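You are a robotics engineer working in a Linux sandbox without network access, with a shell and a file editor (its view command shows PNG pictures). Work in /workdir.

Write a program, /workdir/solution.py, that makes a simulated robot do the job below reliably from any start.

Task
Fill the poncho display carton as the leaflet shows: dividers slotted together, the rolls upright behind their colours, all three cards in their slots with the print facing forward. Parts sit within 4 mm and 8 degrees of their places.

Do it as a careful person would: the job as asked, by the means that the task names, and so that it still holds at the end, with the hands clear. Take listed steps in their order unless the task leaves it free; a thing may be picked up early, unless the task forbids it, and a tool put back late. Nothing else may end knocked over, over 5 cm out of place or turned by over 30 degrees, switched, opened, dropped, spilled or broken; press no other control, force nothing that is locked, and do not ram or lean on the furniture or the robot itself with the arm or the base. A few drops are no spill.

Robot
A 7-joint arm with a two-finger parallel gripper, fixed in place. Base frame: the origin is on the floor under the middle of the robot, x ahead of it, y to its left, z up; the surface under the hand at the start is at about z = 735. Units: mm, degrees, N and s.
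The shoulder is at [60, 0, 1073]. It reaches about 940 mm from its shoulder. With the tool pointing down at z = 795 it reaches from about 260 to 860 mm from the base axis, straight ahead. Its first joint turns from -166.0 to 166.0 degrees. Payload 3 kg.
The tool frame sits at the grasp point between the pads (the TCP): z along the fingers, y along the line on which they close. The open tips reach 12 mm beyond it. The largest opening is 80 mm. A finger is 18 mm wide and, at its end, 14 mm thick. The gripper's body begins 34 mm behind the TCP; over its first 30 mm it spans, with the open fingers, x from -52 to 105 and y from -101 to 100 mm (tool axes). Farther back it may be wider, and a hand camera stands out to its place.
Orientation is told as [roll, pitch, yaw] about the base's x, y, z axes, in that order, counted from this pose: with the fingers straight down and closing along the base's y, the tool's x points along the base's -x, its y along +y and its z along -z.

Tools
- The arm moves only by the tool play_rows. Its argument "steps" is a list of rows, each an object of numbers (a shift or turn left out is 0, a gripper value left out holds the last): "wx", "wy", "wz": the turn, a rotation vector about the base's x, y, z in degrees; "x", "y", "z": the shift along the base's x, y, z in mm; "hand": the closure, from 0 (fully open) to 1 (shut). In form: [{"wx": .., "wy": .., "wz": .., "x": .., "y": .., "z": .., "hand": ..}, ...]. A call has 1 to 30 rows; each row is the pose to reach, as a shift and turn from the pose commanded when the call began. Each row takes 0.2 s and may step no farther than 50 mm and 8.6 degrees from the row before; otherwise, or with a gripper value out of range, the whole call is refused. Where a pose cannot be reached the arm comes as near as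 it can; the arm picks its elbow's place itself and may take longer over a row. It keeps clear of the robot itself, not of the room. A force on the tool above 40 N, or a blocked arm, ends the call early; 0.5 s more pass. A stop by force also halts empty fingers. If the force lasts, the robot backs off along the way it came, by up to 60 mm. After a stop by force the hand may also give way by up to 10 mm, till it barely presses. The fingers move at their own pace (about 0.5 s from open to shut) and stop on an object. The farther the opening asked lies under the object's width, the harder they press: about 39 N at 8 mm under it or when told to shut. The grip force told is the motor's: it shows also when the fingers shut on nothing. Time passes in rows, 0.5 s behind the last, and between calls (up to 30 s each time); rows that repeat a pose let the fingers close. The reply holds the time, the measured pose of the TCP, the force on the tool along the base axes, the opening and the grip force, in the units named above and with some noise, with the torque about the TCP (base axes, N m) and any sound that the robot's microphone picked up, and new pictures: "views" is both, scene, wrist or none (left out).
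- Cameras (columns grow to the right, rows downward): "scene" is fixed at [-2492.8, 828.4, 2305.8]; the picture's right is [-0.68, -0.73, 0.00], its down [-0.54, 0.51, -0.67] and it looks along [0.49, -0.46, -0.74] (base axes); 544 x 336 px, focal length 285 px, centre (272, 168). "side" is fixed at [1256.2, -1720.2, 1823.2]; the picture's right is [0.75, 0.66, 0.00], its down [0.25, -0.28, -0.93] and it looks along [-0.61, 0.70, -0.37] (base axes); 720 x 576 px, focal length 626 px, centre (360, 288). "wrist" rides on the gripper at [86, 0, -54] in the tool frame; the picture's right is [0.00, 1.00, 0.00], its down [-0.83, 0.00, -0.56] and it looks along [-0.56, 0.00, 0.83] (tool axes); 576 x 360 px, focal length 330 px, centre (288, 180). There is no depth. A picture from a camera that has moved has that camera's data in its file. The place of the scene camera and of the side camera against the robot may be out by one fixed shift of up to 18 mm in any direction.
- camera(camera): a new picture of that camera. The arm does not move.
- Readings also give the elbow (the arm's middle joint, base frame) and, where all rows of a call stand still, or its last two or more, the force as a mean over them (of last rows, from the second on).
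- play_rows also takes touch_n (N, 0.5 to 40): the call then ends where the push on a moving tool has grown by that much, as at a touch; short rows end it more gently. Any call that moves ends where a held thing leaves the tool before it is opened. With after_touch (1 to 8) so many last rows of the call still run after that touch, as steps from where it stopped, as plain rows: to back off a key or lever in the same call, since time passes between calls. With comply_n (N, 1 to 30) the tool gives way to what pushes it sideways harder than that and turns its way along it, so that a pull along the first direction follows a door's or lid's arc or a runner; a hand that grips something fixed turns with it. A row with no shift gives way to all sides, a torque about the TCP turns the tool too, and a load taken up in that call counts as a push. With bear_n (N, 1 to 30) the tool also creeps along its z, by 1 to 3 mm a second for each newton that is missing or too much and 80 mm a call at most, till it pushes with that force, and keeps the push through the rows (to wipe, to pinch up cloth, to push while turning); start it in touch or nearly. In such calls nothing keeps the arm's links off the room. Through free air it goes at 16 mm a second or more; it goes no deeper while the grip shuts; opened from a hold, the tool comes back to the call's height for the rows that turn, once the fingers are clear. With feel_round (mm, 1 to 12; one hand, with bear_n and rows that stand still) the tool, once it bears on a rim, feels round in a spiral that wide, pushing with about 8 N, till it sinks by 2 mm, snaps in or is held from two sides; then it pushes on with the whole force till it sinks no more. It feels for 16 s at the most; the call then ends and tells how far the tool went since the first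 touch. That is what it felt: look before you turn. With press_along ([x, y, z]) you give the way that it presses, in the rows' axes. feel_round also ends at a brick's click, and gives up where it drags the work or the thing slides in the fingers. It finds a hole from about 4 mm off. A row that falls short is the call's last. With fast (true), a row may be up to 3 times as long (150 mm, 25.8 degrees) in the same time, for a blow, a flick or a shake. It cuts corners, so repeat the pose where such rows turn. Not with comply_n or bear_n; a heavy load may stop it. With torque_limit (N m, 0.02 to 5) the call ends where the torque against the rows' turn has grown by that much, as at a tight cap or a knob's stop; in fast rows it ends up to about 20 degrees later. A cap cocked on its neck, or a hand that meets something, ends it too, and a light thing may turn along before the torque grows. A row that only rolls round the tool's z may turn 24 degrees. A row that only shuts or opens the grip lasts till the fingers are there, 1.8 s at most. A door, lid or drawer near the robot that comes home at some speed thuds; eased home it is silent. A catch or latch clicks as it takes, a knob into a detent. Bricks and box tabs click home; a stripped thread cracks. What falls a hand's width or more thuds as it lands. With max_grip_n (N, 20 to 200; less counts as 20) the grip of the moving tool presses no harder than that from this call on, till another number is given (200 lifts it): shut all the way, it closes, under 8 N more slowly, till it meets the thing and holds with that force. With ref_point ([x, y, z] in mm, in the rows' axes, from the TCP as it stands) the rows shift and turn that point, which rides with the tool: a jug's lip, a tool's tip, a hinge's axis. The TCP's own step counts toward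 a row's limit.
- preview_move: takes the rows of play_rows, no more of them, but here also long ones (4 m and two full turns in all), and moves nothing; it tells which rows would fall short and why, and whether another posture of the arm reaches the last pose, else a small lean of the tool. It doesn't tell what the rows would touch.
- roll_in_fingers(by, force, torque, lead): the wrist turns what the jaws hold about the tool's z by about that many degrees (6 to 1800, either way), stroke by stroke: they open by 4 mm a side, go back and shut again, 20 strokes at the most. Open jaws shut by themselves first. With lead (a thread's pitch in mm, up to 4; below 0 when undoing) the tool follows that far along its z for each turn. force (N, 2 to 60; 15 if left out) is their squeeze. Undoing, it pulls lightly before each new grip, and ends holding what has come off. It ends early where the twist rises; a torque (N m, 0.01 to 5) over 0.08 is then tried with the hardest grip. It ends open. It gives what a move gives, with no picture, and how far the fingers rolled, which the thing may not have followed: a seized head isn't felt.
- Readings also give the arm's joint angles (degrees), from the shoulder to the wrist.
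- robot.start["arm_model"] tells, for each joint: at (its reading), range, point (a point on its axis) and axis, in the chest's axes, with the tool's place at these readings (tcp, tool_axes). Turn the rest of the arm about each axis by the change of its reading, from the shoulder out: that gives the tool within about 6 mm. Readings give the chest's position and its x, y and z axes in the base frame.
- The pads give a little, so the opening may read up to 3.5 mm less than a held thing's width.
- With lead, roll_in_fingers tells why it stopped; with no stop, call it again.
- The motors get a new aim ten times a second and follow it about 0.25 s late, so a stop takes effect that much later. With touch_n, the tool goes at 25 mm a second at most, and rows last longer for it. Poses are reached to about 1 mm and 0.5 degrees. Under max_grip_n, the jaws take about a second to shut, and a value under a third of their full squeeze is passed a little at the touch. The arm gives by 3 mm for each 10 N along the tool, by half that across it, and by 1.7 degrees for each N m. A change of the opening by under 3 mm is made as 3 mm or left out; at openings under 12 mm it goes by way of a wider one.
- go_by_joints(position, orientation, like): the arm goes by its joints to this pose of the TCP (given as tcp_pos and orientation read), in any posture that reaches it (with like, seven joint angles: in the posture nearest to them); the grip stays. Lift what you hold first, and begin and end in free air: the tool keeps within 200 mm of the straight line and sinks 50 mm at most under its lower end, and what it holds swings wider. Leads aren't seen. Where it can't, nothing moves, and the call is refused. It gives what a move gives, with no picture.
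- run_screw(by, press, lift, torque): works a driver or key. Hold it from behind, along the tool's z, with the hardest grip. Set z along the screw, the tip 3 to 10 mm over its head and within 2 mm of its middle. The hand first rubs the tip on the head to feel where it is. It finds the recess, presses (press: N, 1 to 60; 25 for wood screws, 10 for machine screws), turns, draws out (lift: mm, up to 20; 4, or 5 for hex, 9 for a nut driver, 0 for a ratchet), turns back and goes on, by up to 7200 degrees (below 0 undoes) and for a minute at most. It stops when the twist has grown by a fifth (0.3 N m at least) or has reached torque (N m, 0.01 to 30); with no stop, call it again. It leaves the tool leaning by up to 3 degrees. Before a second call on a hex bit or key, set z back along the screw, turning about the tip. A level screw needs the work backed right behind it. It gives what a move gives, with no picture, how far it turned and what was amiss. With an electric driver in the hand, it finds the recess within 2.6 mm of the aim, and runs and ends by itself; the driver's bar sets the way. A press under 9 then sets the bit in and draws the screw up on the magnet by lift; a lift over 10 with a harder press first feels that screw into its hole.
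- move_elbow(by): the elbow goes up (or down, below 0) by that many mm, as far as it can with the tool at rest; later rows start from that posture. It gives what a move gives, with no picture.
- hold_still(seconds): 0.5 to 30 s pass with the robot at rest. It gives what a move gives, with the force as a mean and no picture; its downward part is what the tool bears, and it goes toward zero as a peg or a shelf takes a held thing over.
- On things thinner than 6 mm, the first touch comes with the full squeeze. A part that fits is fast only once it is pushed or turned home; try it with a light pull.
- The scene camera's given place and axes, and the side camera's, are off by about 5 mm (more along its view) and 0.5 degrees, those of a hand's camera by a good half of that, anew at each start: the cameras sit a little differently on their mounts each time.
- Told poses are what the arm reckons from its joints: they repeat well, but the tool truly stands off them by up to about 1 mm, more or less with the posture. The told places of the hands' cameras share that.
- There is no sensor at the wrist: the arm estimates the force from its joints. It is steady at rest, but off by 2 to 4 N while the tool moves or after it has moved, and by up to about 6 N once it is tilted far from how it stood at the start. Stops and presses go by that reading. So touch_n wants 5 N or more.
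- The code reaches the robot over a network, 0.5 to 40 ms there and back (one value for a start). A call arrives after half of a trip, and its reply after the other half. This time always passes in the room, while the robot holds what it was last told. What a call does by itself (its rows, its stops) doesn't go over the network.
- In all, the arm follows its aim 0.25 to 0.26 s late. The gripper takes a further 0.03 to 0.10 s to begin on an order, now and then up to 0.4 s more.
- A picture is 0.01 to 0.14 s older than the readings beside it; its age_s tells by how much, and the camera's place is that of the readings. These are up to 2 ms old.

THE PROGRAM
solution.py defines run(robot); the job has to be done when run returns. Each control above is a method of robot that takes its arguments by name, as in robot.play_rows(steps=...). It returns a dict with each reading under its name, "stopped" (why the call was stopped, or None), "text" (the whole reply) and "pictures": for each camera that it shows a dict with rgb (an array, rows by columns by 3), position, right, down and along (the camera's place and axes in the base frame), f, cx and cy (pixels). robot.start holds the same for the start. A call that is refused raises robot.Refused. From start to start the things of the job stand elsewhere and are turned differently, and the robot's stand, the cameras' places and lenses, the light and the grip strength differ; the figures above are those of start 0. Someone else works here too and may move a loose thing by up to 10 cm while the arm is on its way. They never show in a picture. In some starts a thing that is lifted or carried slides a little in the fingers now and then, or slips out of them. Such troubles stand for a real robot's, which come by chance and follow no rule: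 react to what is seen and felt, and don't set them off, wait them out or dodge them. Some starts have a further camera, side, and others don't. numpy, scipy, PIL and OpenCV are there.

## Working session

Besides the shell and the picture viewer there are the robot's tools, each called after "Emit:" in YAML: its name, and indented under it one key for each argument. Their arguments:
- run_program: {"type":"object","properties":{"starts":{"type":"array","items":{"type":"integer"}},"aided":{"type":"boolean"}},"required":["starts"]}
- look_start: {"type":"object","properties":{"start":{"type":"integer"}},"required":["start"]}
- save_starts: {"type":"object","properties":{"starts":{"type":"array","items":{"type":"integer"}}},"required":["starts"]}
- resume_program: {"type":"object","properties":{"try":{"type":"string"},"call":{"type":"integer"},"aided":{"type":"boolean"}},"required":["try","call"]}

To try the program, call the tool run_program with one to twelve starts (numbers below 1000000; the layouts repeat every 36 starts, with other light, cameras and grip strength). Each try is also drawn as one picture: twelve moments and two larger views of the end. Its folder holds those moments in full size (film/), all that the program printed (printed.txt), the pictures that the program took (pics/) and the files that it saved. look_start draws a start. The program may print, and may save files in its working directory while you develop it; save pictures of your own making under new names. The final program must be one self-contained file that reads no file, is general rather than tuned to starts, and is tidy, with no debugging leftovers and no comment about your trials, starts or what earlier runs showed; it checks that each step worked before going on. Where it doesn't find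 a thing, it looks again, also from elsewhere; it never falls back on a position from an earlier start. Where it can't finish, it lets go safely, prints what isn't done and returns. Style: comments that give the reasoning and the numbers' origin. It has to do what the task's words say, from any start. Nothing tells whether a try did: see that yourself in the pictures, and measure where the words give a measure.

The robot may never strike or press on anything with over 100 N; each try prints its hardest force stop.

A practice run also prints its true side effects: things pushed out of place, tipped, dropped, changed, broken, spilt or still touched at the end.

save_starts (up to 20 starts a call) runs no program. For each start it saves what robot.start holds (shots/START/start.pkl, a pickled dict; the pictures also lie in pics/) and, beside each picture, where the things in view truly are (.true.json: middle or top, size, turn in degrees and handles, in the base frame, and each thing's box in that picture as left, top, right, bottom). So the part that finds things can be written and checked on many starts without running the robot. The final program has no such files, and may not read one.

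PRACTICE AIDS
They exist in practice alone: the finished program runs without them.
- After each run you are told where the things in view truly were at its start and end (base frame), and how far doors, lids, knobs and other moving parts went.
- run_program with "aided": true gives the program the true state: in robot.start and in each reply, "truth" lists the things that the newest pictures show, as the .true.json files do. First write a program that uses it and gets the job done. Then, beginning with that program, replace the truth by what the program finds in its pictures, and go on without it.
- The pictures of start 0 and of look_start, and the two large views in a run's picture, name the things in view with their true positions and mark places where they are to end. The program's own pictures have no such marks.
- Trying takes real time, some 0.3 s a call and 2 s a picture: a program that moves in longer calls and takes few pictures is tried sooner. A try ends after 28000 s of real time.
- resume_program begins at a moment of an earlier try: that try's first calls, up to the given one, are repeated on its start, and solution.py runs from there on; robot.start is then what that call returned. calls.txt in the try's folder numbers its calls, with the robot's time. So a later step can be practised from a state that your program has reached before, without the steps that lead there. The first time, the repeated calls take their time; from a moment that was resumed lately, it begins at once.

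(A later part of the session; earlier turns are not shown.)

View /tmp/m.png

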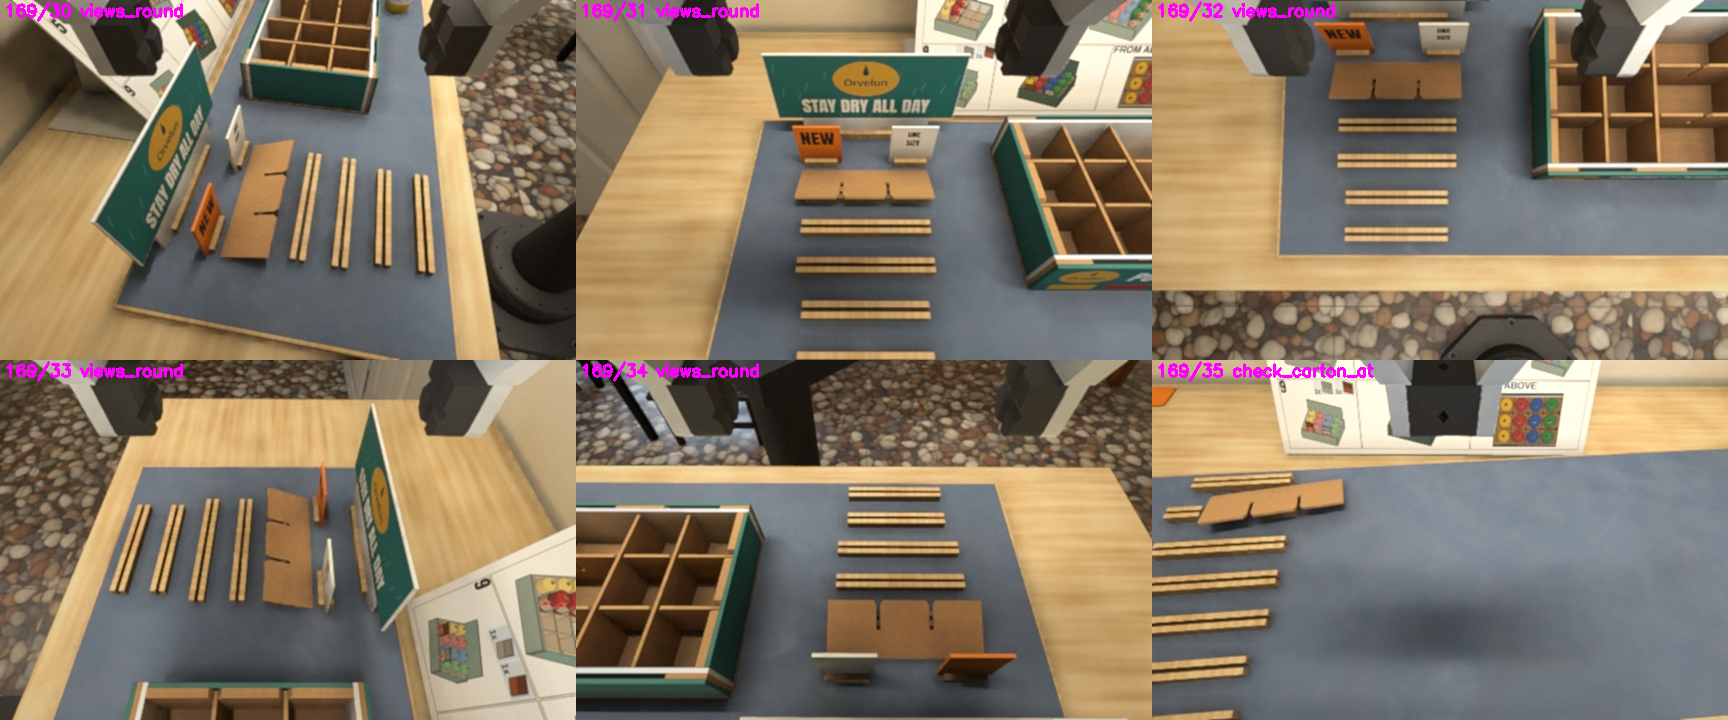

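```bash
cd /workdir && ls && wc -l src/*.py && cat src/d_mend.py
```

```text
__pycache__
cases
dev
pics
runs
shots
solution.py
src
start0
   457 src/a_base.py
   176 src/b2_fallen.py
   155 src/b_find.py
   542 src/c_job.py
   622 src/d_mend.py
    41 src/z_dev.py
  1993 total


# ---------------------------------------------------------------- finding and pushing what has fallen

def pushing_hands():
    """Poses of the shut hand that push along x with a fingertip's lowest edge at the origin; each with its ease.

    The hand may lean aside or ahead and may turn, to keep its body off the carton. Its tips are 18 by 28 mm together.
    """
    tips = np.array(list(product((-9, 9), (-14, 14), (12,))))
    for aside, ahead, yaw in product((0, -10, 10, -20, 20, -28, 28, -36, 36), (0, 8, 15, 22, 30), range(0, 360, 15)):
        tool = pose(rx=aside, ry=ahead) @ pose(rz=yaw) @ DOWN
        corners = apply(tool, tips)
        lead = corners @ (1, 0, -3)     # a thin edge is met by the corners that are foremost and low
        x, y, _ = corners[lead > lead.max() - 1].mean(0)
        yield 1 - (abs(aside) + ahead + 30 * (yaw % 90 > 0)) / 200, pose(-x, -y, -corners[:, 2].min()) @ tool


class Rescue(Workplace):
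    """What the rescues of sheets and of rolls have in common."""

    def __init__(self, robot):
        super().__init__(robot)
        self.rng = np.random.default_rng(0)
        self.tried = []     # tool poses from which a fallen part has been tackled; they aren't used twice

    def views_round(self, place):
        """Pictures of a place on the mat's plan from all sides that the arm reaches."""
        self.arm.set_jaws(80)
        views, target = [], apply(self.mat, (*place, 20))
        for yaw, pitch in ((-80, 0), (0, 0), (0, 30), (90, 0), (180, 0)):
            tools = [self.at_travel_height(looking_at(target, heading(self.mat) + yaw + turn, 380, pitch))
                     for turn in (0, -20, 20, -40, 40)]
            tool = next(filter(reachable, tools), None)
            if tool is not None:
                self.go(tool)
                views.append(self.arm.look())
        return views or [self.arm.look()]

    def search(self, score, way, size, gaps, earlier=None):
        """The best guess at a thing that lies near a way (two points on the mat's plan), and its score."""
        def at_rest(guesses, gap):
            # A thing lies flat, or has its lowest edge on the ground, the stands or the carton.
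            seen = inverse(self.mat) @ guesses
            u, v, z = (seen[:, :3, 3] - (seen[:, :3, 1:3] * np.sign(seen[:, 2:3, 1:3])) @ size / 2).T
            borne = ((np.abs(seen[:, 2, 0]) > 0.9) | ((z < RAIL + 4 + gap) & (u > TABLE_FRONT))
                     | ((np.abs(u) < 100) & (np.abs(v) < 125)))
            # Off the mat there is nothing to hold it up, and the leaflet bounds the place behind.
            u, v, z = seen[:, :3, 3].T
            propped = (z < 30 + gap) | ((u > -175) & (np.abs(v) < 385))
            return score(guesses, gap) * (borne & propped & (TABLE_FRONT < u) & (u < 175))

        # So many guesses that some come within the widest gap of the truth; a fiftieth lie round an earlier one.
        places = np.linspace(*way, 250000) + self.rng.normal(0, 60, (250000, 2))
        guesses = self.mat @ scatter(self.rng, places, *size)
        if earlier is not None:
            guesses[::50] = vary(self.rng, np.tile(earlier, (5000, 1, 1)), np.linspace(0, 15, 5000))
        guess, clarity = climb(self.rng, at_rest, guesses, gaps)
        log('FOUND', *(inverse(self.mat) @ guess)[:3, [3, 1, 0]].T, clarity)
        return guess, clarity

    def plan_push(self, slides, surface, clutter):
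        """The tool's poses before and after the best of some slides, and the thing's foot frame after it.

        A slide is what it gains, the fingertip's frames before and after, and the thing's new foot frame.
        The fingertip goes up to 7 mm lower where it can, so that it doesn't ride over a thin edge.
        """
        options = [(gain * ease, start @ hand, end @ hand, after) for (gain, start, end, after), (ease, hand)
                   in product(slides, pushing_hands())]
        for gain, start, end, after in sorted(options, key=first, reverse=True):
            path = start, end, between(start, end, 0.5)
            lowest = None
            for up in np.arange(0.0, -7.1, -0.5):
                if not all(self.room(raised(tool, up), 0, clutter) > 0.3 for tool in path):
                    break
                lowest = up
            if (lowest is not None and room_for(raised(start, lowest), 0, surface) > 3 and self.approachable(start)
                    and unlike(raised(start, lowest), self.tried, 8)):
                log('PUSH', gain, lowest, *(inverse(self.mat) @ start)[:3, [3, 2, 1]].T, (end - start)[:3, 3] @ self.mat[:3, :3], self.on_plan(after), after[:3, 1] @ self.mat[:3, :3])
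                return raised(start, lowest), raised(end, lowest), after
        return None

    def push(self, slides, surface, clutter):
        """Push a lying thing; gives the foot frame where it is then expected, or None if there is no way.

        The fingertip first feels for the ground and stays 1 mm over it, or it would drag the loose board along.
        """
        arm, plan = self.arm, self.plan_push(slides, surface, clutter)
        if plan is None:
            return None
        start, end, after = plan
        self.tried.append(start)
        arm.set_jaws(0, 20)
        self.go(raised(start, 25))
        self.move(raised(start, 6), step=8, touch_n=10)
        touched = not arm.move(raised(start, -3), step=1.5, touch_n=6)
        up = max((arm.tool - start)[2, 3] + 1.0, -1.0) if touched else 0.0
        log('PUSHING', touched, (arm.tool - start)[2, 3])
        self.move(raised(start, up))
        if not arm.move(raised(end, up), step=4, touch_n=7):
            arm.move(raised(arm.aim, 1.5), raised(end, up + 1.5), step=4, touch_n=6)
        log('PUSHED', (arm.tool - end)[:3, 3] @ self.mat[:3, :3])
        self.move(pose(*(-4 * unit((end - start)[:3, 3]))) @ arm.aim, raised(arm.aim, 40), step=12)
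        return after


# ---------------------------------------------------------------- bringing a fallen sheet back
# A sheet may only be gripped by its faces. One that lies flat is pushed until an edge stands out over the board's
# front or over a rail, and is scooped up there. It goes into a stand in whatever way that grip allows, and is
# turned by further grips from stand to stand until it is upright with its print to the front.

LANE = 180.0    # the v at which there is most room to push: between the carton and the stands
# Wedge angles and openings for scooping, from the gentlest on; the opening keeps the upper finger off the sheet.
SCOOPS = ((0, 16), (0, 26), (15, 16), (15, 26), (15, 50), (15, 80), (30, 26), (30, 50), (30, 80),
          (45, 30), (45, 42), (45, 54), (55, 36), (55, 56))


def sides_of(sheet):
    """A frame in the middle of each edge, with z pointing outward, and the edge's length."""
    shoulder = TAB_HEIGHT * (sheet.tab < sheet.length)
    return [(pose(z=sheet.height), sheet.length), (pose(rx=180), sheet.tab),
            *((pose(0, way * sheet.length / 2, (sheet.height + shoulder) / 2, rx=-90 * way), sheet.height - shoulder)
              for way in (-1, 1))]


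def heights_over(sheet, foot, points):
    """How high the points within a lying sheet's outline stand over its underside."""
    x, y, z = apply(inverse(foot), points).T
    inside = (np.abs(y) < sheet.length / 2 - 3) & (np.abs(z - sheet.height / 2) < sheet.height / 2 - 3)
    return x[inside] * np.sign(foot[2, 0]) + THICKNESS / 2


def bite(sheet, grip):
    """The share of a pad's face that lies on the sheet."""
    _, y, z = apply(grip @ pose(rz=90), patch(9, -8, 12, pitch=2)).T
    return np.mean((np.abs(y) < np.where(z > TAB_HEIGHT, sheet.length, sheet.tab) / 2) & (z > 0) & (z < sheet.height))


def ways_to_stand(sheet):
    """The foot frames with which a sheet can stand in a stand, each with the regrips that it leaves to do."""
    for quarters, turn in product((0, 1, -1, 2), (0, 180)):
        foot = (pose(z=(sheet.length if quarters % 2 else sheet.height) / 2, rx=90 * quarters, rz=turn)
                @ pose(z=-sheet.height / 2))
        yield max(abs(quarters), turn > 0 and is_card(sheet)), foot


def regrips_left(sheet, foot):
    """How many regrips a sheet needs, given its foot frame against a stand; 3 if it isn't square in that stand."""
    for regrips, standing in ways_to_stand(sheet):
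        due, seen = (apply(frame, (0, 0, sheet.height / 2)) for frame in (standing, foot))
        if np.all(np.abs(seen - due) < (4 + due[2] / 12, 24, 5)) and np.all((foot * standing).sum(0)[:3] > 0.96):
            return regrips
    return 3


def in_stand(sheet, foot):
    """Whether a sheet is between a stand's rails, however it is turned in its plane; on them it would topple."""
    x, y, z = apply(foot, face_of(sheet)).T
    return abs(foot[0, 0]) > 0.98 and z.min() < RAIL + 4 and abs(x[z.argmin()]) < 4 and abs(y[z.argmin()]) < 60


def upright(sheet, foot):
    """The foot frame, swung and shifted until the sheet stands on the level z = 0 in the plane x = 0."""
    turned = pose(0, foot[1, 3], rx=np.degrees(np.arctan2(-foot[1, 2], foot[2, 2]))) @ pose(rz=180 * (foot[0, 0] < 0))
    return raised(turned, -apply(turned, face_of(sheet))[:, 2].min())


def scoop(foot, grip, face, wedge, opening):
    """The stages that lead to a grip on a sheet whose underside is hard to get at.

    The hand comes in steeper than the sheet by the wedge angle. The lower finger passes under the near
    edge and swings it up about the far one until the sheet lies along the fingers. The jaws close as fast
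    as the edge rises and pinch it while it is still askew, before it can slide off the finger.
    Each stage is the tool's pose, the opening there, and whether the jaws are to pinch. They do so from 12 mm
    on, as small changes of a narrower opening go by way of a wider one.
    """
    seen = apply(inverse(grip), face)
    near, far = seen[np.abs(seen[:, 0]) < 11, 2].min(), seen[:, 2].max()
    up = np.sign((foot @ grip)[2, 1])
    for part in np.linspace(0, 1, 7):
        swung, askew = wedge * part, wedge * (1 - part)
        pinched = THICKNESS + (12 - near) * np.tan(np.radians(askew))
        width = min(opening - 2 * (far - near) * np.sin(np.radians(swung)), opening * (1 - part))
        width = max(width, pinched) if part else opening
        aside = up * (width - (THICKNESS if part else 12)) / 2 * (wedge > 0)
        yield (foot @ grip @ pose(z=far, rx=up * swung) @ pose(z=near - far, rx=up * askew) @ pose(0, aside, -near),
               width, width <= max(pinched, 12))


class SheetRescue(Rescue, SheetWork):
    """Brings a sheet that has fallen back into a stand."""

    def sheet_judge(self, sheet, views, near=None):
        """The score for guesses at a sheet; with `near`, only for those within 50 mm of that frame."""
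        # A tint is stronger in full light than it was in the stand, and the header's back is white.
        tints = [self.tints[sheet.name] * k for k in (1, 1.2)] + [self.tints['ONE SIZE card']] * (sheet is CARDS[0])
        corners = np.array([(0, -0.5, 0), (0, 0.5, 0), (0, 0.5, 1), (0, -0.5, 1)])
        panels = np.array([apply(foot, corners * (0, length, height)) for foot, length, height in self.panels(sheet)])
        leaflet = apply(self.mat, np.vstack([LEAFLET, LEAFLET + (-25, 15, 0)]))     # with a margin
        score = sheet_score(views, sheet, tints, panels, leaflet)
        if near is None:
            return score
        return lambda guesses, gap: score(guesses, gap) * (np.linalg.norm((guesses - near)[:, :3, 3], axis=1) < 50)

    def spot_sheet(self, sheet, expected):
        """Look for a sheet where it is expected, then all along its way to the carton, then farther off.

        Gives the pictures and the guess. A sheet scores about 0.5 when it stands and 0.7 when it lies; the wider
        the search, the higher a chance pattern may score, most of all in the dividers' brown.
        """
        search = partial(self.search, size=(sheet.length, sheet.height), gaps=(10, 7, 5, 4, 3, 2.2, 1.6, 1.2))
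        ways = [(sheet.stand[:2, 3], (-40, 0)), ((-100, 275), (60, 275)), ((-40, 0), (-40, 0)),
                ((-40, 350), (-40, -350))]
        views, guess = [], None
        if expected is not None:
            guess = expected @ pose(z=sheet.height / 2)
            ways.insert(0, (self.on_plan(guess),) * 2)
            views = self.views_round(self.on_plan(guess))
            guess, clarity = search(self.sheet_judge(sheet, views, guess), ways[0], earlier=guess)
            if clarity > (0.35 if is_card(sheet) else 0.46):
                return views, guess
        for way in ways:
            # A guess that is doubtful, or off the middle of the pictures, is looked at again.
            place = np.mean(way, 0)
            for _ in range(2):
                views = views[-10:] + self.views_round(place)
                guess, clarity = search(self.sheet_judge(sheet, views), way, earlier=guess)
                place, looked_at = self.on_plan(guess), place
                if clarity > 0.6 and np.linalg.norm(place - looked_at) < 70:
                    break
            if clarity > (0.52 if is_card(sheet) else 0.56):
                return views, guess
        raise Stuck(f'the {sheet.name} was not found')

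    def find_fallen_sheet(self, sheet, expected):
        """A sheet's foot frame. The pictures are a few millimetres off in depth, so what bears it corrects them."""
        views, guess = self.spot_sheet(sheet, expected)
        stand, to_middle = self.mat @ spare_stand(sheet), pose(z=sheet.height / 2)
        foot = inverse(stand) @ guess @ inverse(to_middle)
        if in_stand(sheet, foot):       # the rails hide its foot, so it is seen too high
            return right_way_round(views, sheet, stand @ upright(sheet, foot) @ to_middle)
        foot = right_way_round(views, sheet, guess)
        ground = apply(self.mat @ pose((BOARD_FRONT + BOARD_BACK) / 2),
                       shift_grid((BOARD_BACK - BOARD_FRONT) / 2, BOARD_SIDE, 10).reshape(-1, 3))
        sunk = max(min(heights_over(sheet, foot, points).max(initial=0.0), most)
                   for points, most in ((ground, 5), (self.clutter(sheet), 2)))
        return raised(foot, sunk * (abs(foot[2, 0]) > 0.8))

    def rescue_grips(self, sheet, foot, clutter, least_bite):
        """The grips on a sheet's rim that get it nearer to standing right: cost, grip and way to stand.

        A full bite counts most, then the regrips left, then a square grip near the middle with the hand upright.
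        """
        face, stand = face_of(sheet), self.mat @ spare_stand(sheet)
        ways = [way for way in ways_to_stand(sheet) if way[0] < regrips_left(sheet, inverse(stand) @ foot)]
        for (side, length), depth in product(sides_of(sheet), (12, 5, -2)):
            for along, angle, turn in product(np.linspace(8 - length / 2, length / 2 - 8, int(length) // 16 + 1),
< truncated lines 275-358 >
...2 - u.min() - 0.1 * abs(v.mean() - LANE)

        for direction, part, distance in product(range(0, 360, 15), (0, -0.4, 0.4, -0.8, 0.8), distances):
            along = pose(*face.mean(0), rz=heading(self.mat) + direction)
            seen = apply(inverse(along), face)
            aside = np.abs(seen[:, 1] - part * np.abs(seen[:, 1]).max())
            if aside.min() > 3:
                continue
            # The fingertip meets the edge at x, y; it would glance off one that slants too much across its width.
            x, y, z = min(seen[aside <= 3], key=first)
            slant = x - seen[aside < 16, 0].min()
            turn = np.degrees(-y * distance / (spread ** 2 + x ** 2 + y ** 2))
            motion = along @ pose(x + distance, y, rz=turn) @ pose(-x, -y) @ inverse(along)
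            u, gain = np.subtract(worth(motion), (0, worth(np.eye(4))[1] - setback))
            if slant < 13 and gain > 2 and u - 0.15 * distance > limit and clashes(motion @ foot) <= clashes(foot):
                yield (gain * (1 - slant / 40), along @ pose(x - slant - 5, y, z),
                       along @ pose(x - slant / 2 + distance, y, z), motion @ foot)

    def push_sheet(self, sheet, foot, limit, distances, setback=0):
        slides = self.slides(sheet, foot, limit, distances, setback)
        return self.push(slides, apply(foot, face_of(sheet)), self.clutter(sheet))

    def restand(self, sheet):
        """Look, take one step and look again until the sheet stands right in a stand; gives that stand."""
        expected, misses = None, 0
        for _ in range(30):
            self.travel = TRAVEL + 30       # the sheet may lie on top of something
            self.check_carton(0)
            with suppress(Trouble):         # or hide the mat's edge
                self.find_mat(self.mat)
            foot = self.find_fallen_sheet(sheet, expected)
            for stand in (sheet.stand, spare_stand(sheet)):
                if regrips_left(sheet, inverse(self.mat @ stand) @ foot) == 0:
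                    return stand
            # A safe push keeps the sheet's middle on what bears it; a bold one lets it tip onto the next step down.
            u, _, z = apply(inverse(self.mat) @ foot, (0, 0, sheet.height / 2))
            firm, scant = (partial(self.carry_to_stand, sheet, foot, least_bite) for least_bite in (0.8, 0.4))
            safe = partial(self.push_sheet, sheet, foot, FRONT_RAIL + 5 if z > 5 else BOARD_FRONT + 6, (50, 25, 12))
            bold = partial(self.push_sheet, sheet, foot, max(u - 24, TABLE_FRONT + 10), (25, 12))
            if misses > 1:
                remedies = safe, bold, firm, scant
            elif z < RAIL + 4:
                remedies = firm, safe, scant, bold
            else:
                remedies = firm, scant, safe, bold
            # If nothing else goes, a push in any direction may still free it.
            for remedy in (*remedies, partial(bold, setback=40)):
                expected = remedy()
                if expected is not None:
                    misses = misses + 1 if expected is foot else 0
                    break
            else:
                raise Stuck(f'the {sheet.name} lies where the fingers can neither get under it nor push it')
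        raise Stuck(f'the {sheet.name} could not be brought back into a stand')


# ---------------------------------------------------------------- standing a fallen roll up

class RollRescue(Rescue, RollWork):
    """Accounts for all rolls, and stands those that have fallen on the mat again."""

    def find_fallen_roll(self, colour, views):
        """The foot frame of a missing roll, sought between the rolls' place and the carton, then farther off.

        `views` keeps the pictures by place, for the next missing roll. The score is a product of four shares,
        so 0.2 means that two thirds of each agree.
        """
        for way, places in ((((-40, -400), (-40, 120)), [(-40, -280), (-40, -40)]),
                            (((-40, -480), (-40, 400)), [(-40, 200), (-80, -420)])):
            guess = None
            for _ in range(2):
                for place in places if guess is None else [tuple(self.on_plan(guess))]:
                    views[place] = views.get(place) or self.views_round(place)
                score = roll_score(sum(views.values(), []), self.tints[colour], self.roll_outlines())
                guess, clarity = self.search(score, way, (ROLL_HEIGHT, 2 * ROLL_RADIUS), (9, 7, 5, 4, 3, 2.2), guess)
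            if clarity > 0.2:
                return guess @ pose(rx=-90) @ pose(z=-ROLL_HEIGHT / 2)
        return None

    def take_stock(self):
        """Find out which rolls are in their cells, which stand on the mat and which have fallen, the highest first."""
        in_cells, views = self.rolls_in_carton(), {}
        self.done += [name for name, roll in in_cells.items() if roll.colour in name and name not in self.done]
        self.survey_rolls()
        strays = [roll for name, roll in in_cells.items() if roll.colour not in name]
        self.fallen = [pose(*roll.place) for roll in strays]
        missing = (Counter(cell.colour for cell in self.empty_cells())
                   - Counter(roll.colour for roll in self.rolls + strays))
        for colour in missing.elements():
            foot = self.find_fallen_roll(colour, views) if colour in self.tints else None
            if foot is not None:
                self.fallen.append(foot)
        self.fallen.sort(key=lambda foot: -apply(foot, (0, 0, ROLL_HEIGHT / 2))[2])

    def plan_raising(self, foot, clutter):
        """The tool's pose for taking a fallen roll, its opening, the grip and how to put the roll down.

        The hand leans against the roll's axis, so that it comes from above both now and when the roll stands.
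        A roll that can't be stood up at once is first laid down near the robot.
        """
        ways = ([(lean, False) for lean in (0, 20, 35, 45, 55, 65, 75, 90)]
                + [(lean, True) for lean in (90, 70, 110, 50, 130, 145)])
        for (lean, lying), opening, height, way in product(ways, (62, 54), (ROLL_GRIP, 62, 48, 85, 30, 14), (-1, 1)):
            grip = pose(z=height, ry=way * lean) @ DOWN
            rest = pose(z=ROLL_RADIUS, ry=-90 * way) @ pose(z=-ROLL_HEIGHT / 2) if lying else np.eye(4)
            tools = [tool for tool in foot @ pose(rz=np.arange(0, 360, 10)) @ grip
                     if abs(tool[2, 1]) < 0.4 and tool[2, 2] < -0.5 and self.approachable(tool)]
            rooms = [self.room(tool, opening, clutter) for tool in tools]
            options = [(min(room, 10) - 10 * abs(tool[2, 1]), tool) for room, tool in zip(rooms, tools) if room > 2]
            if (options and room_for(grip, 50, ROLL_OUTLINE) > 1
                    and apply(rest, hand_corners(grip, 60))[:, 2].min() > 7):
                with suppress(Trouble):
                    self.free_spot(apply(rest, ROLL_OUTLINE), rest @ grip, 60, clutter)
                    tool = max(options, key=first)[1]
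                    log('RAISE', lean, height, lying, opening, tool[:3, 2] @ self.mat[:3, :3])
                    return tool, opening, grip, rest
        return None

    def raise_roll(self, foot):
        """Pick a fallen roll up and put it on the mat; False if it is hemmed in."""
        arm, plan = self.arm, self.plan_raising(foot, self.clutter(foot))
        if plan is None:
            return False
        tool, opening, grip, rest = plan
        arm.set_jaws(opening)
        self.go(raised(tool, 60))
        arm.move(tool, step=6, touch_n=8)
        log('REACHED', difference(tool, arm.tool)[0])
        if not arm.grasp(2 * ROLL_RADIUS, 25):
            raise Trouble('the fingers missed a fallen roll')
        self.fallen, self.false_caps = [other for other in self.fallen if other is not foot], []
        self.travel, self.put_back = TRAVEL + 30, partial(self.set_roll_down, grip, rest)
        self.move(raised(arm.aim, 60), step=15)
        self.put_back()
        return True

    def nudges(self, foot):
        """The slides, lengthwise or across, that bring a lying roll to where it can be taken; short ones gain most."""
        clutter, outline = self.clutter(foot), apply(foot, ROLL_OUTLINE)
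        in_the_way = cKDTree(clutter[clutter[:, 2] > outline[:, 2].min() + 5])
        middle = apply(foot, (0, 0, ROLL_HEIGHT / 2))
        for turn, distance in product((0, 90, 180, 270), range(25, 250, 25)):
            along = pose(*middle, rz=heading(foot @ pose(ry=-90)) + turn)
            shift = distance * along[:3, 0]
            u, v, _ = apply(inverse(self.mat), middle + shift)
            free = [in_the_way.query(outline + part * shift)[0].min() for part in (0, 0.25, 0.5, 0.75, 1)]
            if (abs(foot[2, 2]) < 0.3 and min(free[1:]) > min(free[0] - 1, 6) and u > BOARD_FRONT + 30
                    and abs(v) < BOARD_SIDE - 60 and self.plan_raising(pose(*shift) @ foot, clutter)):
                # The fingertip pushes level with the axis, or higher up where there is less room.
                for back, up in ((23, 0), (17, 20)) if turn % 180 else ((50, 0), (50, 10)):
                    yield (100 + min(free[-1], 30) - distance / 4, along @ pose(-back - 5, 0, up),
                           along @ pose(distance - back, 0, up), pose(*shift) @ foot)

    def nudge_roll(self, foot):
        return self.push(self.nudges(foot), apply(foot, ROLL_OUTLINE), self.clutter(foot)) is not None

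    def ready_cells(self):
        """The empty cells that no fallen roll comes near and for which a roll stands on the mat."""
        def covered(cell):
            offsets = [apply(foot, ROLL_OUTLINE) - apply(self.carton, cell.place) for foot in self.fallen]
            return any(np.linalg.norm(offset[:, :2], axis=1).min() < ROLL_RADIUS + 9 for offset in offsets)

        return [cell for cell in self.empty_cells()
                if not covered(cell) and any(roll.colour == cell.colour for roll in self.rolls)]

    def tidy_rolls(self):
        """Stand the fallen rolls up. One that is hemmed in waits until the others are out of its way."""
        for _ in range(10):
            self.travel = TRAVEL + 30
            self.take_stock()
            if any(map(self.raise_roll, self.fallen)):
                continue
            if self.ready_cells() or not any(map(self.nudge_roll, self.fallen)):
                return


# ---------------------------------------------------------------- the whole job

class Job(SheetRescue, RollRescue):
    """Takes the leaflet's steps in their order, and mends what goes wrong on the way."""

    def __init__(self, robot):
        super().__init__(robot)
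        self.mishaps = 0

    def empty_hand(self):
        """Put back what is still held, or else set it down where it is, and draw the open hand away."""
        arm = self.arm
        for _ in range(3):
            with suppress(Trouble):
                if arm.held_width:
                    self.put_back()
        with suppress(Trouble):
            if arm.held_width:
                arm.move(raised(arm.aim, -400), touch_n=8)
        arm.set_jaws(np.clip(arm.opening + 10, 22, 80))
        arm.move(within_reach(arm.aim @ pose(z=-40)), step=12, touch_n=15)
        self.travel = TRAVEL

    def recover(self, trouble):
        """Make ready for another attempt, unless that is of no use; the count only guards against endless ones."""
        log('TROUBLE', trouble)
        self.mishaps += 1
        if isinstance(trouble, Stuck) or self.mishaps > 16:
            raise trouble
        self.empty_hand()

    def fit_sheets(self, sheets):
        for sheet in sheets:
            in_doubt = False
            while sheet.name not in self.done:
                try:
                    stand = self.restand(sheet) if in_doubt else sheet.stand
                    foot = self.see_sheet(sheet, self.mat @ stand)
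                    if foot is None:
                        raise Trouble(f'the {sheet.name} is not in its stand')
                    self.fit_sheet(sheet, foot)
                    self.done.append(sheet.name)
                except Trouble as trouble:
                    self.recover(trouble)
                    # A sheet that slipped out may have dropped back into its stand, so that is looked at first.
                    in_doubt = in_doubt or not isinstance(trouble, Lost)

    def check_cells(self):
        """Count a cell as filled only if a roll of its colour is seen standing in it."""
        seen = self.rolls_in_carton()
        wrong = [cell.name for cell in CELLS if cell.name not in seen or seen[cell.name].colour != cell.colour]
        self.done = [name for name in self.done if name not in wrong]

    def fit_rolls(self):
        in_doubt = False
        while self.empty_cells():
            try:
                if in_doubt or not self.ready_cells():
                    self.tidy_rolls()
                    in_doubt = False
                    if self.empty_cells() and not self.ready_cells():
                        raise Stuck('a roll has fallen where it cannot be found or taken')
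                else:
                    cell = self.ready_cells()[0]
                    self.fit_roll(cell)
                    self.done.append(cell.name)
                    if not self.empty_cells():
                        self.check_cells()
                        if self.empty_cells():
                            raise Trouble('a roll does not stand in its cell')
            except Trouble as trouble:
                self.recover(trouble)
                in_doubt = True

    def check_cards(self):
        """Count a card as fitted only if it is seen in its slot.

        The slot hides the header's tab, and the white leaflet behind it leaves its outline less contrast.
        """
        for card in CARDS:
            if self.see_sheet(card._replace(tab=card.length), self.carton @ card.seat, 4, 0.18) is None:
                self.done.remove(card.name)
                raise Trouble(f'the {card.name} is not seen in its slot')

    def do(self):
        self.calibrate()
        self.learn_tints(self.find_mat(self.carton))    # the carton stands in the middle of the mat at first
        self.survey_rolls()
        self.fit_sheets(DIVIDERS)
        self.fit_rolls()
        self.fit_sheets(CARDS)
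        self.check_cards()      # which leaves the open hand well over the carton


def run(robot):
    job = Job(robot)
    try:
        job.do()
    except (Trouble, robot.Refused) as trouble:
        print(f'Stopped: {trouble}.')
        with suppress(Trouble, robot.Refused):
            job.empty_hand()
            if job.carton is not None:
                job.move(job.at_travel_height(job.arm.aim), touch_n=15)
    undone = [part.name for part in DIVIDERS + CELLS + CARDS if part.name not in job.done]
    print(f'Not done: {", ".join(undone)}.' if undone else 'The carton is filled.')
```

```bash
cd /workdir && sed -n 270,362p src/d_mend.py
```

```text
        """The stages that pick a fallen sheet up, the grip, and how it goes into its stand."""
        face, clutter = face_of(sheet), self.clutter(sheet)
        held_fast = in_stand(sheet, inverse(self.mat @ spare_stand(sheet)) @ foot)      # so it can't be swung
        options = [(cost + wedge + opening / 5, wedge, opening, grip, standing)
                   for cost, grip, standing in self.rescue_grips(sheet, foot, clutter, least_bite)
                   for wedge, opening in SCOOPS if not (wedge and held_fast)]
        for cost, wedge, opening, grip, standing in sorted(options, key=first):
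            entry = next(scoop(foot, grip, face, wedge, opening))[0]
            if (unlike(entry, self.tried, 8)
                    and all(self.room(tool, opening, clutter) > 2 for tool in (entry, entry @ pose(z=-30)))
                    and room_for(entry, opening, apply(foot, face)) > 3):
                stages = list(scoop(foot, grip, face, wedge, opening))
                if (all(self.room(tool, width, clutter) > 1 for tool, width, _ in stages)
                        and self.approachable(entry @ pose(z=-40)) and self.approachable(stages[-1][0])):
                    log('RESCUE', cost, wedge, opening, grip[:3, 3], 100 * bite(sheet, grip), grip[:3, 2], standing[:3, 2], entry[:3, 2] @ self.mat[:3, :3])
                    return stages, grip, standing
        return None

    def pick_up(self, stages):
        """Go through the stages of a scoop; True if the sheet is then held."""
        arm = self.arm
        entry, opening, _ = stages[0]
        self.tried.append(entry)
        arm.set_jaws(opening)
        self.go(within_reach(raised(entry @ pose(z=-40), 30)))
        if arm.move(entry @ pose(z=-40), touch_n=10):
            arm.move(entry, step=4, touch_n=8)
        log('ENTRY', difference(entry, arm.tool)[0])
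        if (np.linalg.norm((arm.tool - entry)[:3, 3]) < 4
                and all(arm.move(tool, opening=0 if pinch else width, max_grip_n=20, touch_n=20)
                        for tool, width, pinch in stages[1:])
                and arm.grasp(THICKNESS, 40)):
            self.tried = []
            return True
        log('SCOOP MISSED')
        arm.set_jaws(max(arm.opening + 6, 16))
        self.move(arm.aim @ pose(z=-30), step=8)
        return False

    def carry_to_stand(self, sheet, foot, least_bite):
        """Gives the foot frame where the sheet is then expected: `foot` after a miss, None if there is no grip."""
        plan = self.plan_rescue(sheet, foot, least_bite)
        if plan is None:
            return None
        stages, grip, standing = plan
        if not self.pick_up(stages):
            return foot
        # However the sheet hangs, it is to pass 10 mm over the top of a seated header card.
        face = apply(inverse(grip), face_of(sheet))
        hang = max(np.max(-face @ dipped(tool)[2, :3]) for tool in (self.arm.aim, standing @ grip))
        self.travel = max(TRAVEL, 165 + hang)
        self.put_back = partial(self.put_in_stand, sheet, standing @ grip)
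        self.move(raised(self.arm.aim, 40), step=8)
        self.put_back()
        return self.mat @ spare_stand(sheet) @ standing

    def slides(self, sheet, foot, limit, distances, setback):
        """The ways in which a fingertip can slide a lying sheet, with its middle staying behind the limit in u.

        It is worth most to bring one corner far to the front while the middle stays back, near the lane.
        `setback` is how much of that worth a slide may lose.
        """
        face, clutter = apply(foot, face_of(sheet)), self.clutter(sheet)
        upstanding = clutter[clutter[:, 2] > self.mat[2, 3] + 2]
        spread = 0.4 * np.hypot(sheet.length, sheet.height)     # the radius at which its friction acts

        def clashes(frame):
            return np.sum(np.abs(heights_over(sheet, frame, upstanding) - 10) < 6)

        def worth(motion):
            u, v, _ = apply(inverse(self.mat) @ motion, face).T
            return u.mean(), u.mean() / 2 - u.min() - 0.1 * abs(v.mean() - LANE)

        for direction, part, distance in product(range(0, 360, 15), (0, -0.4, 0.4, -0.8, 0.8), distances):
            along = pose(*face.mean(0), rz=heading(self.mat) + direction)
            seen = apply(inverse(along), face)
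            aside = np.abs(seen[:, 1] - part * np.abs(seen[:, 1]).max())
            if aside.min() > 3:
                continue
            # The fingertip meets the edge at x, y; it would glance off one that slants too much across its width.
            x, y, z = min(seen[aside <= 3], key=first)
            slant = x - seen[aside < 16, 0].min()
            turn = np.degrees(-y * distance / (spread ** 2 + x ** 2 + y ** 2))
            motion = along @ pose(x + distance, y, rz=turn) @ pose(-x, -y) @ inverse(along)
            u, gain = np.subtract(worth(motion), (0, worth(np.eye(4))[1] - setback))
            if slant < 13 and gain > 2 and u - 0.15 * distance > limit and clashes(motion @ foot) <= clashes(foot):
                yield (gain * (1 - slant / 40), along @ pose(x - slant - 5, y, z),
                       along @ pose(x - slant / 2 + distance, y, z), motion @ foot)

    def push_sheet(self, sheet, foot, limit, distances, setback=0):
        slides = self.slides(sheet, foot, limit, distances, setback)
        return self.push(slides, apply(foot, face_of(sheet)), self.clutter(sheet))
```

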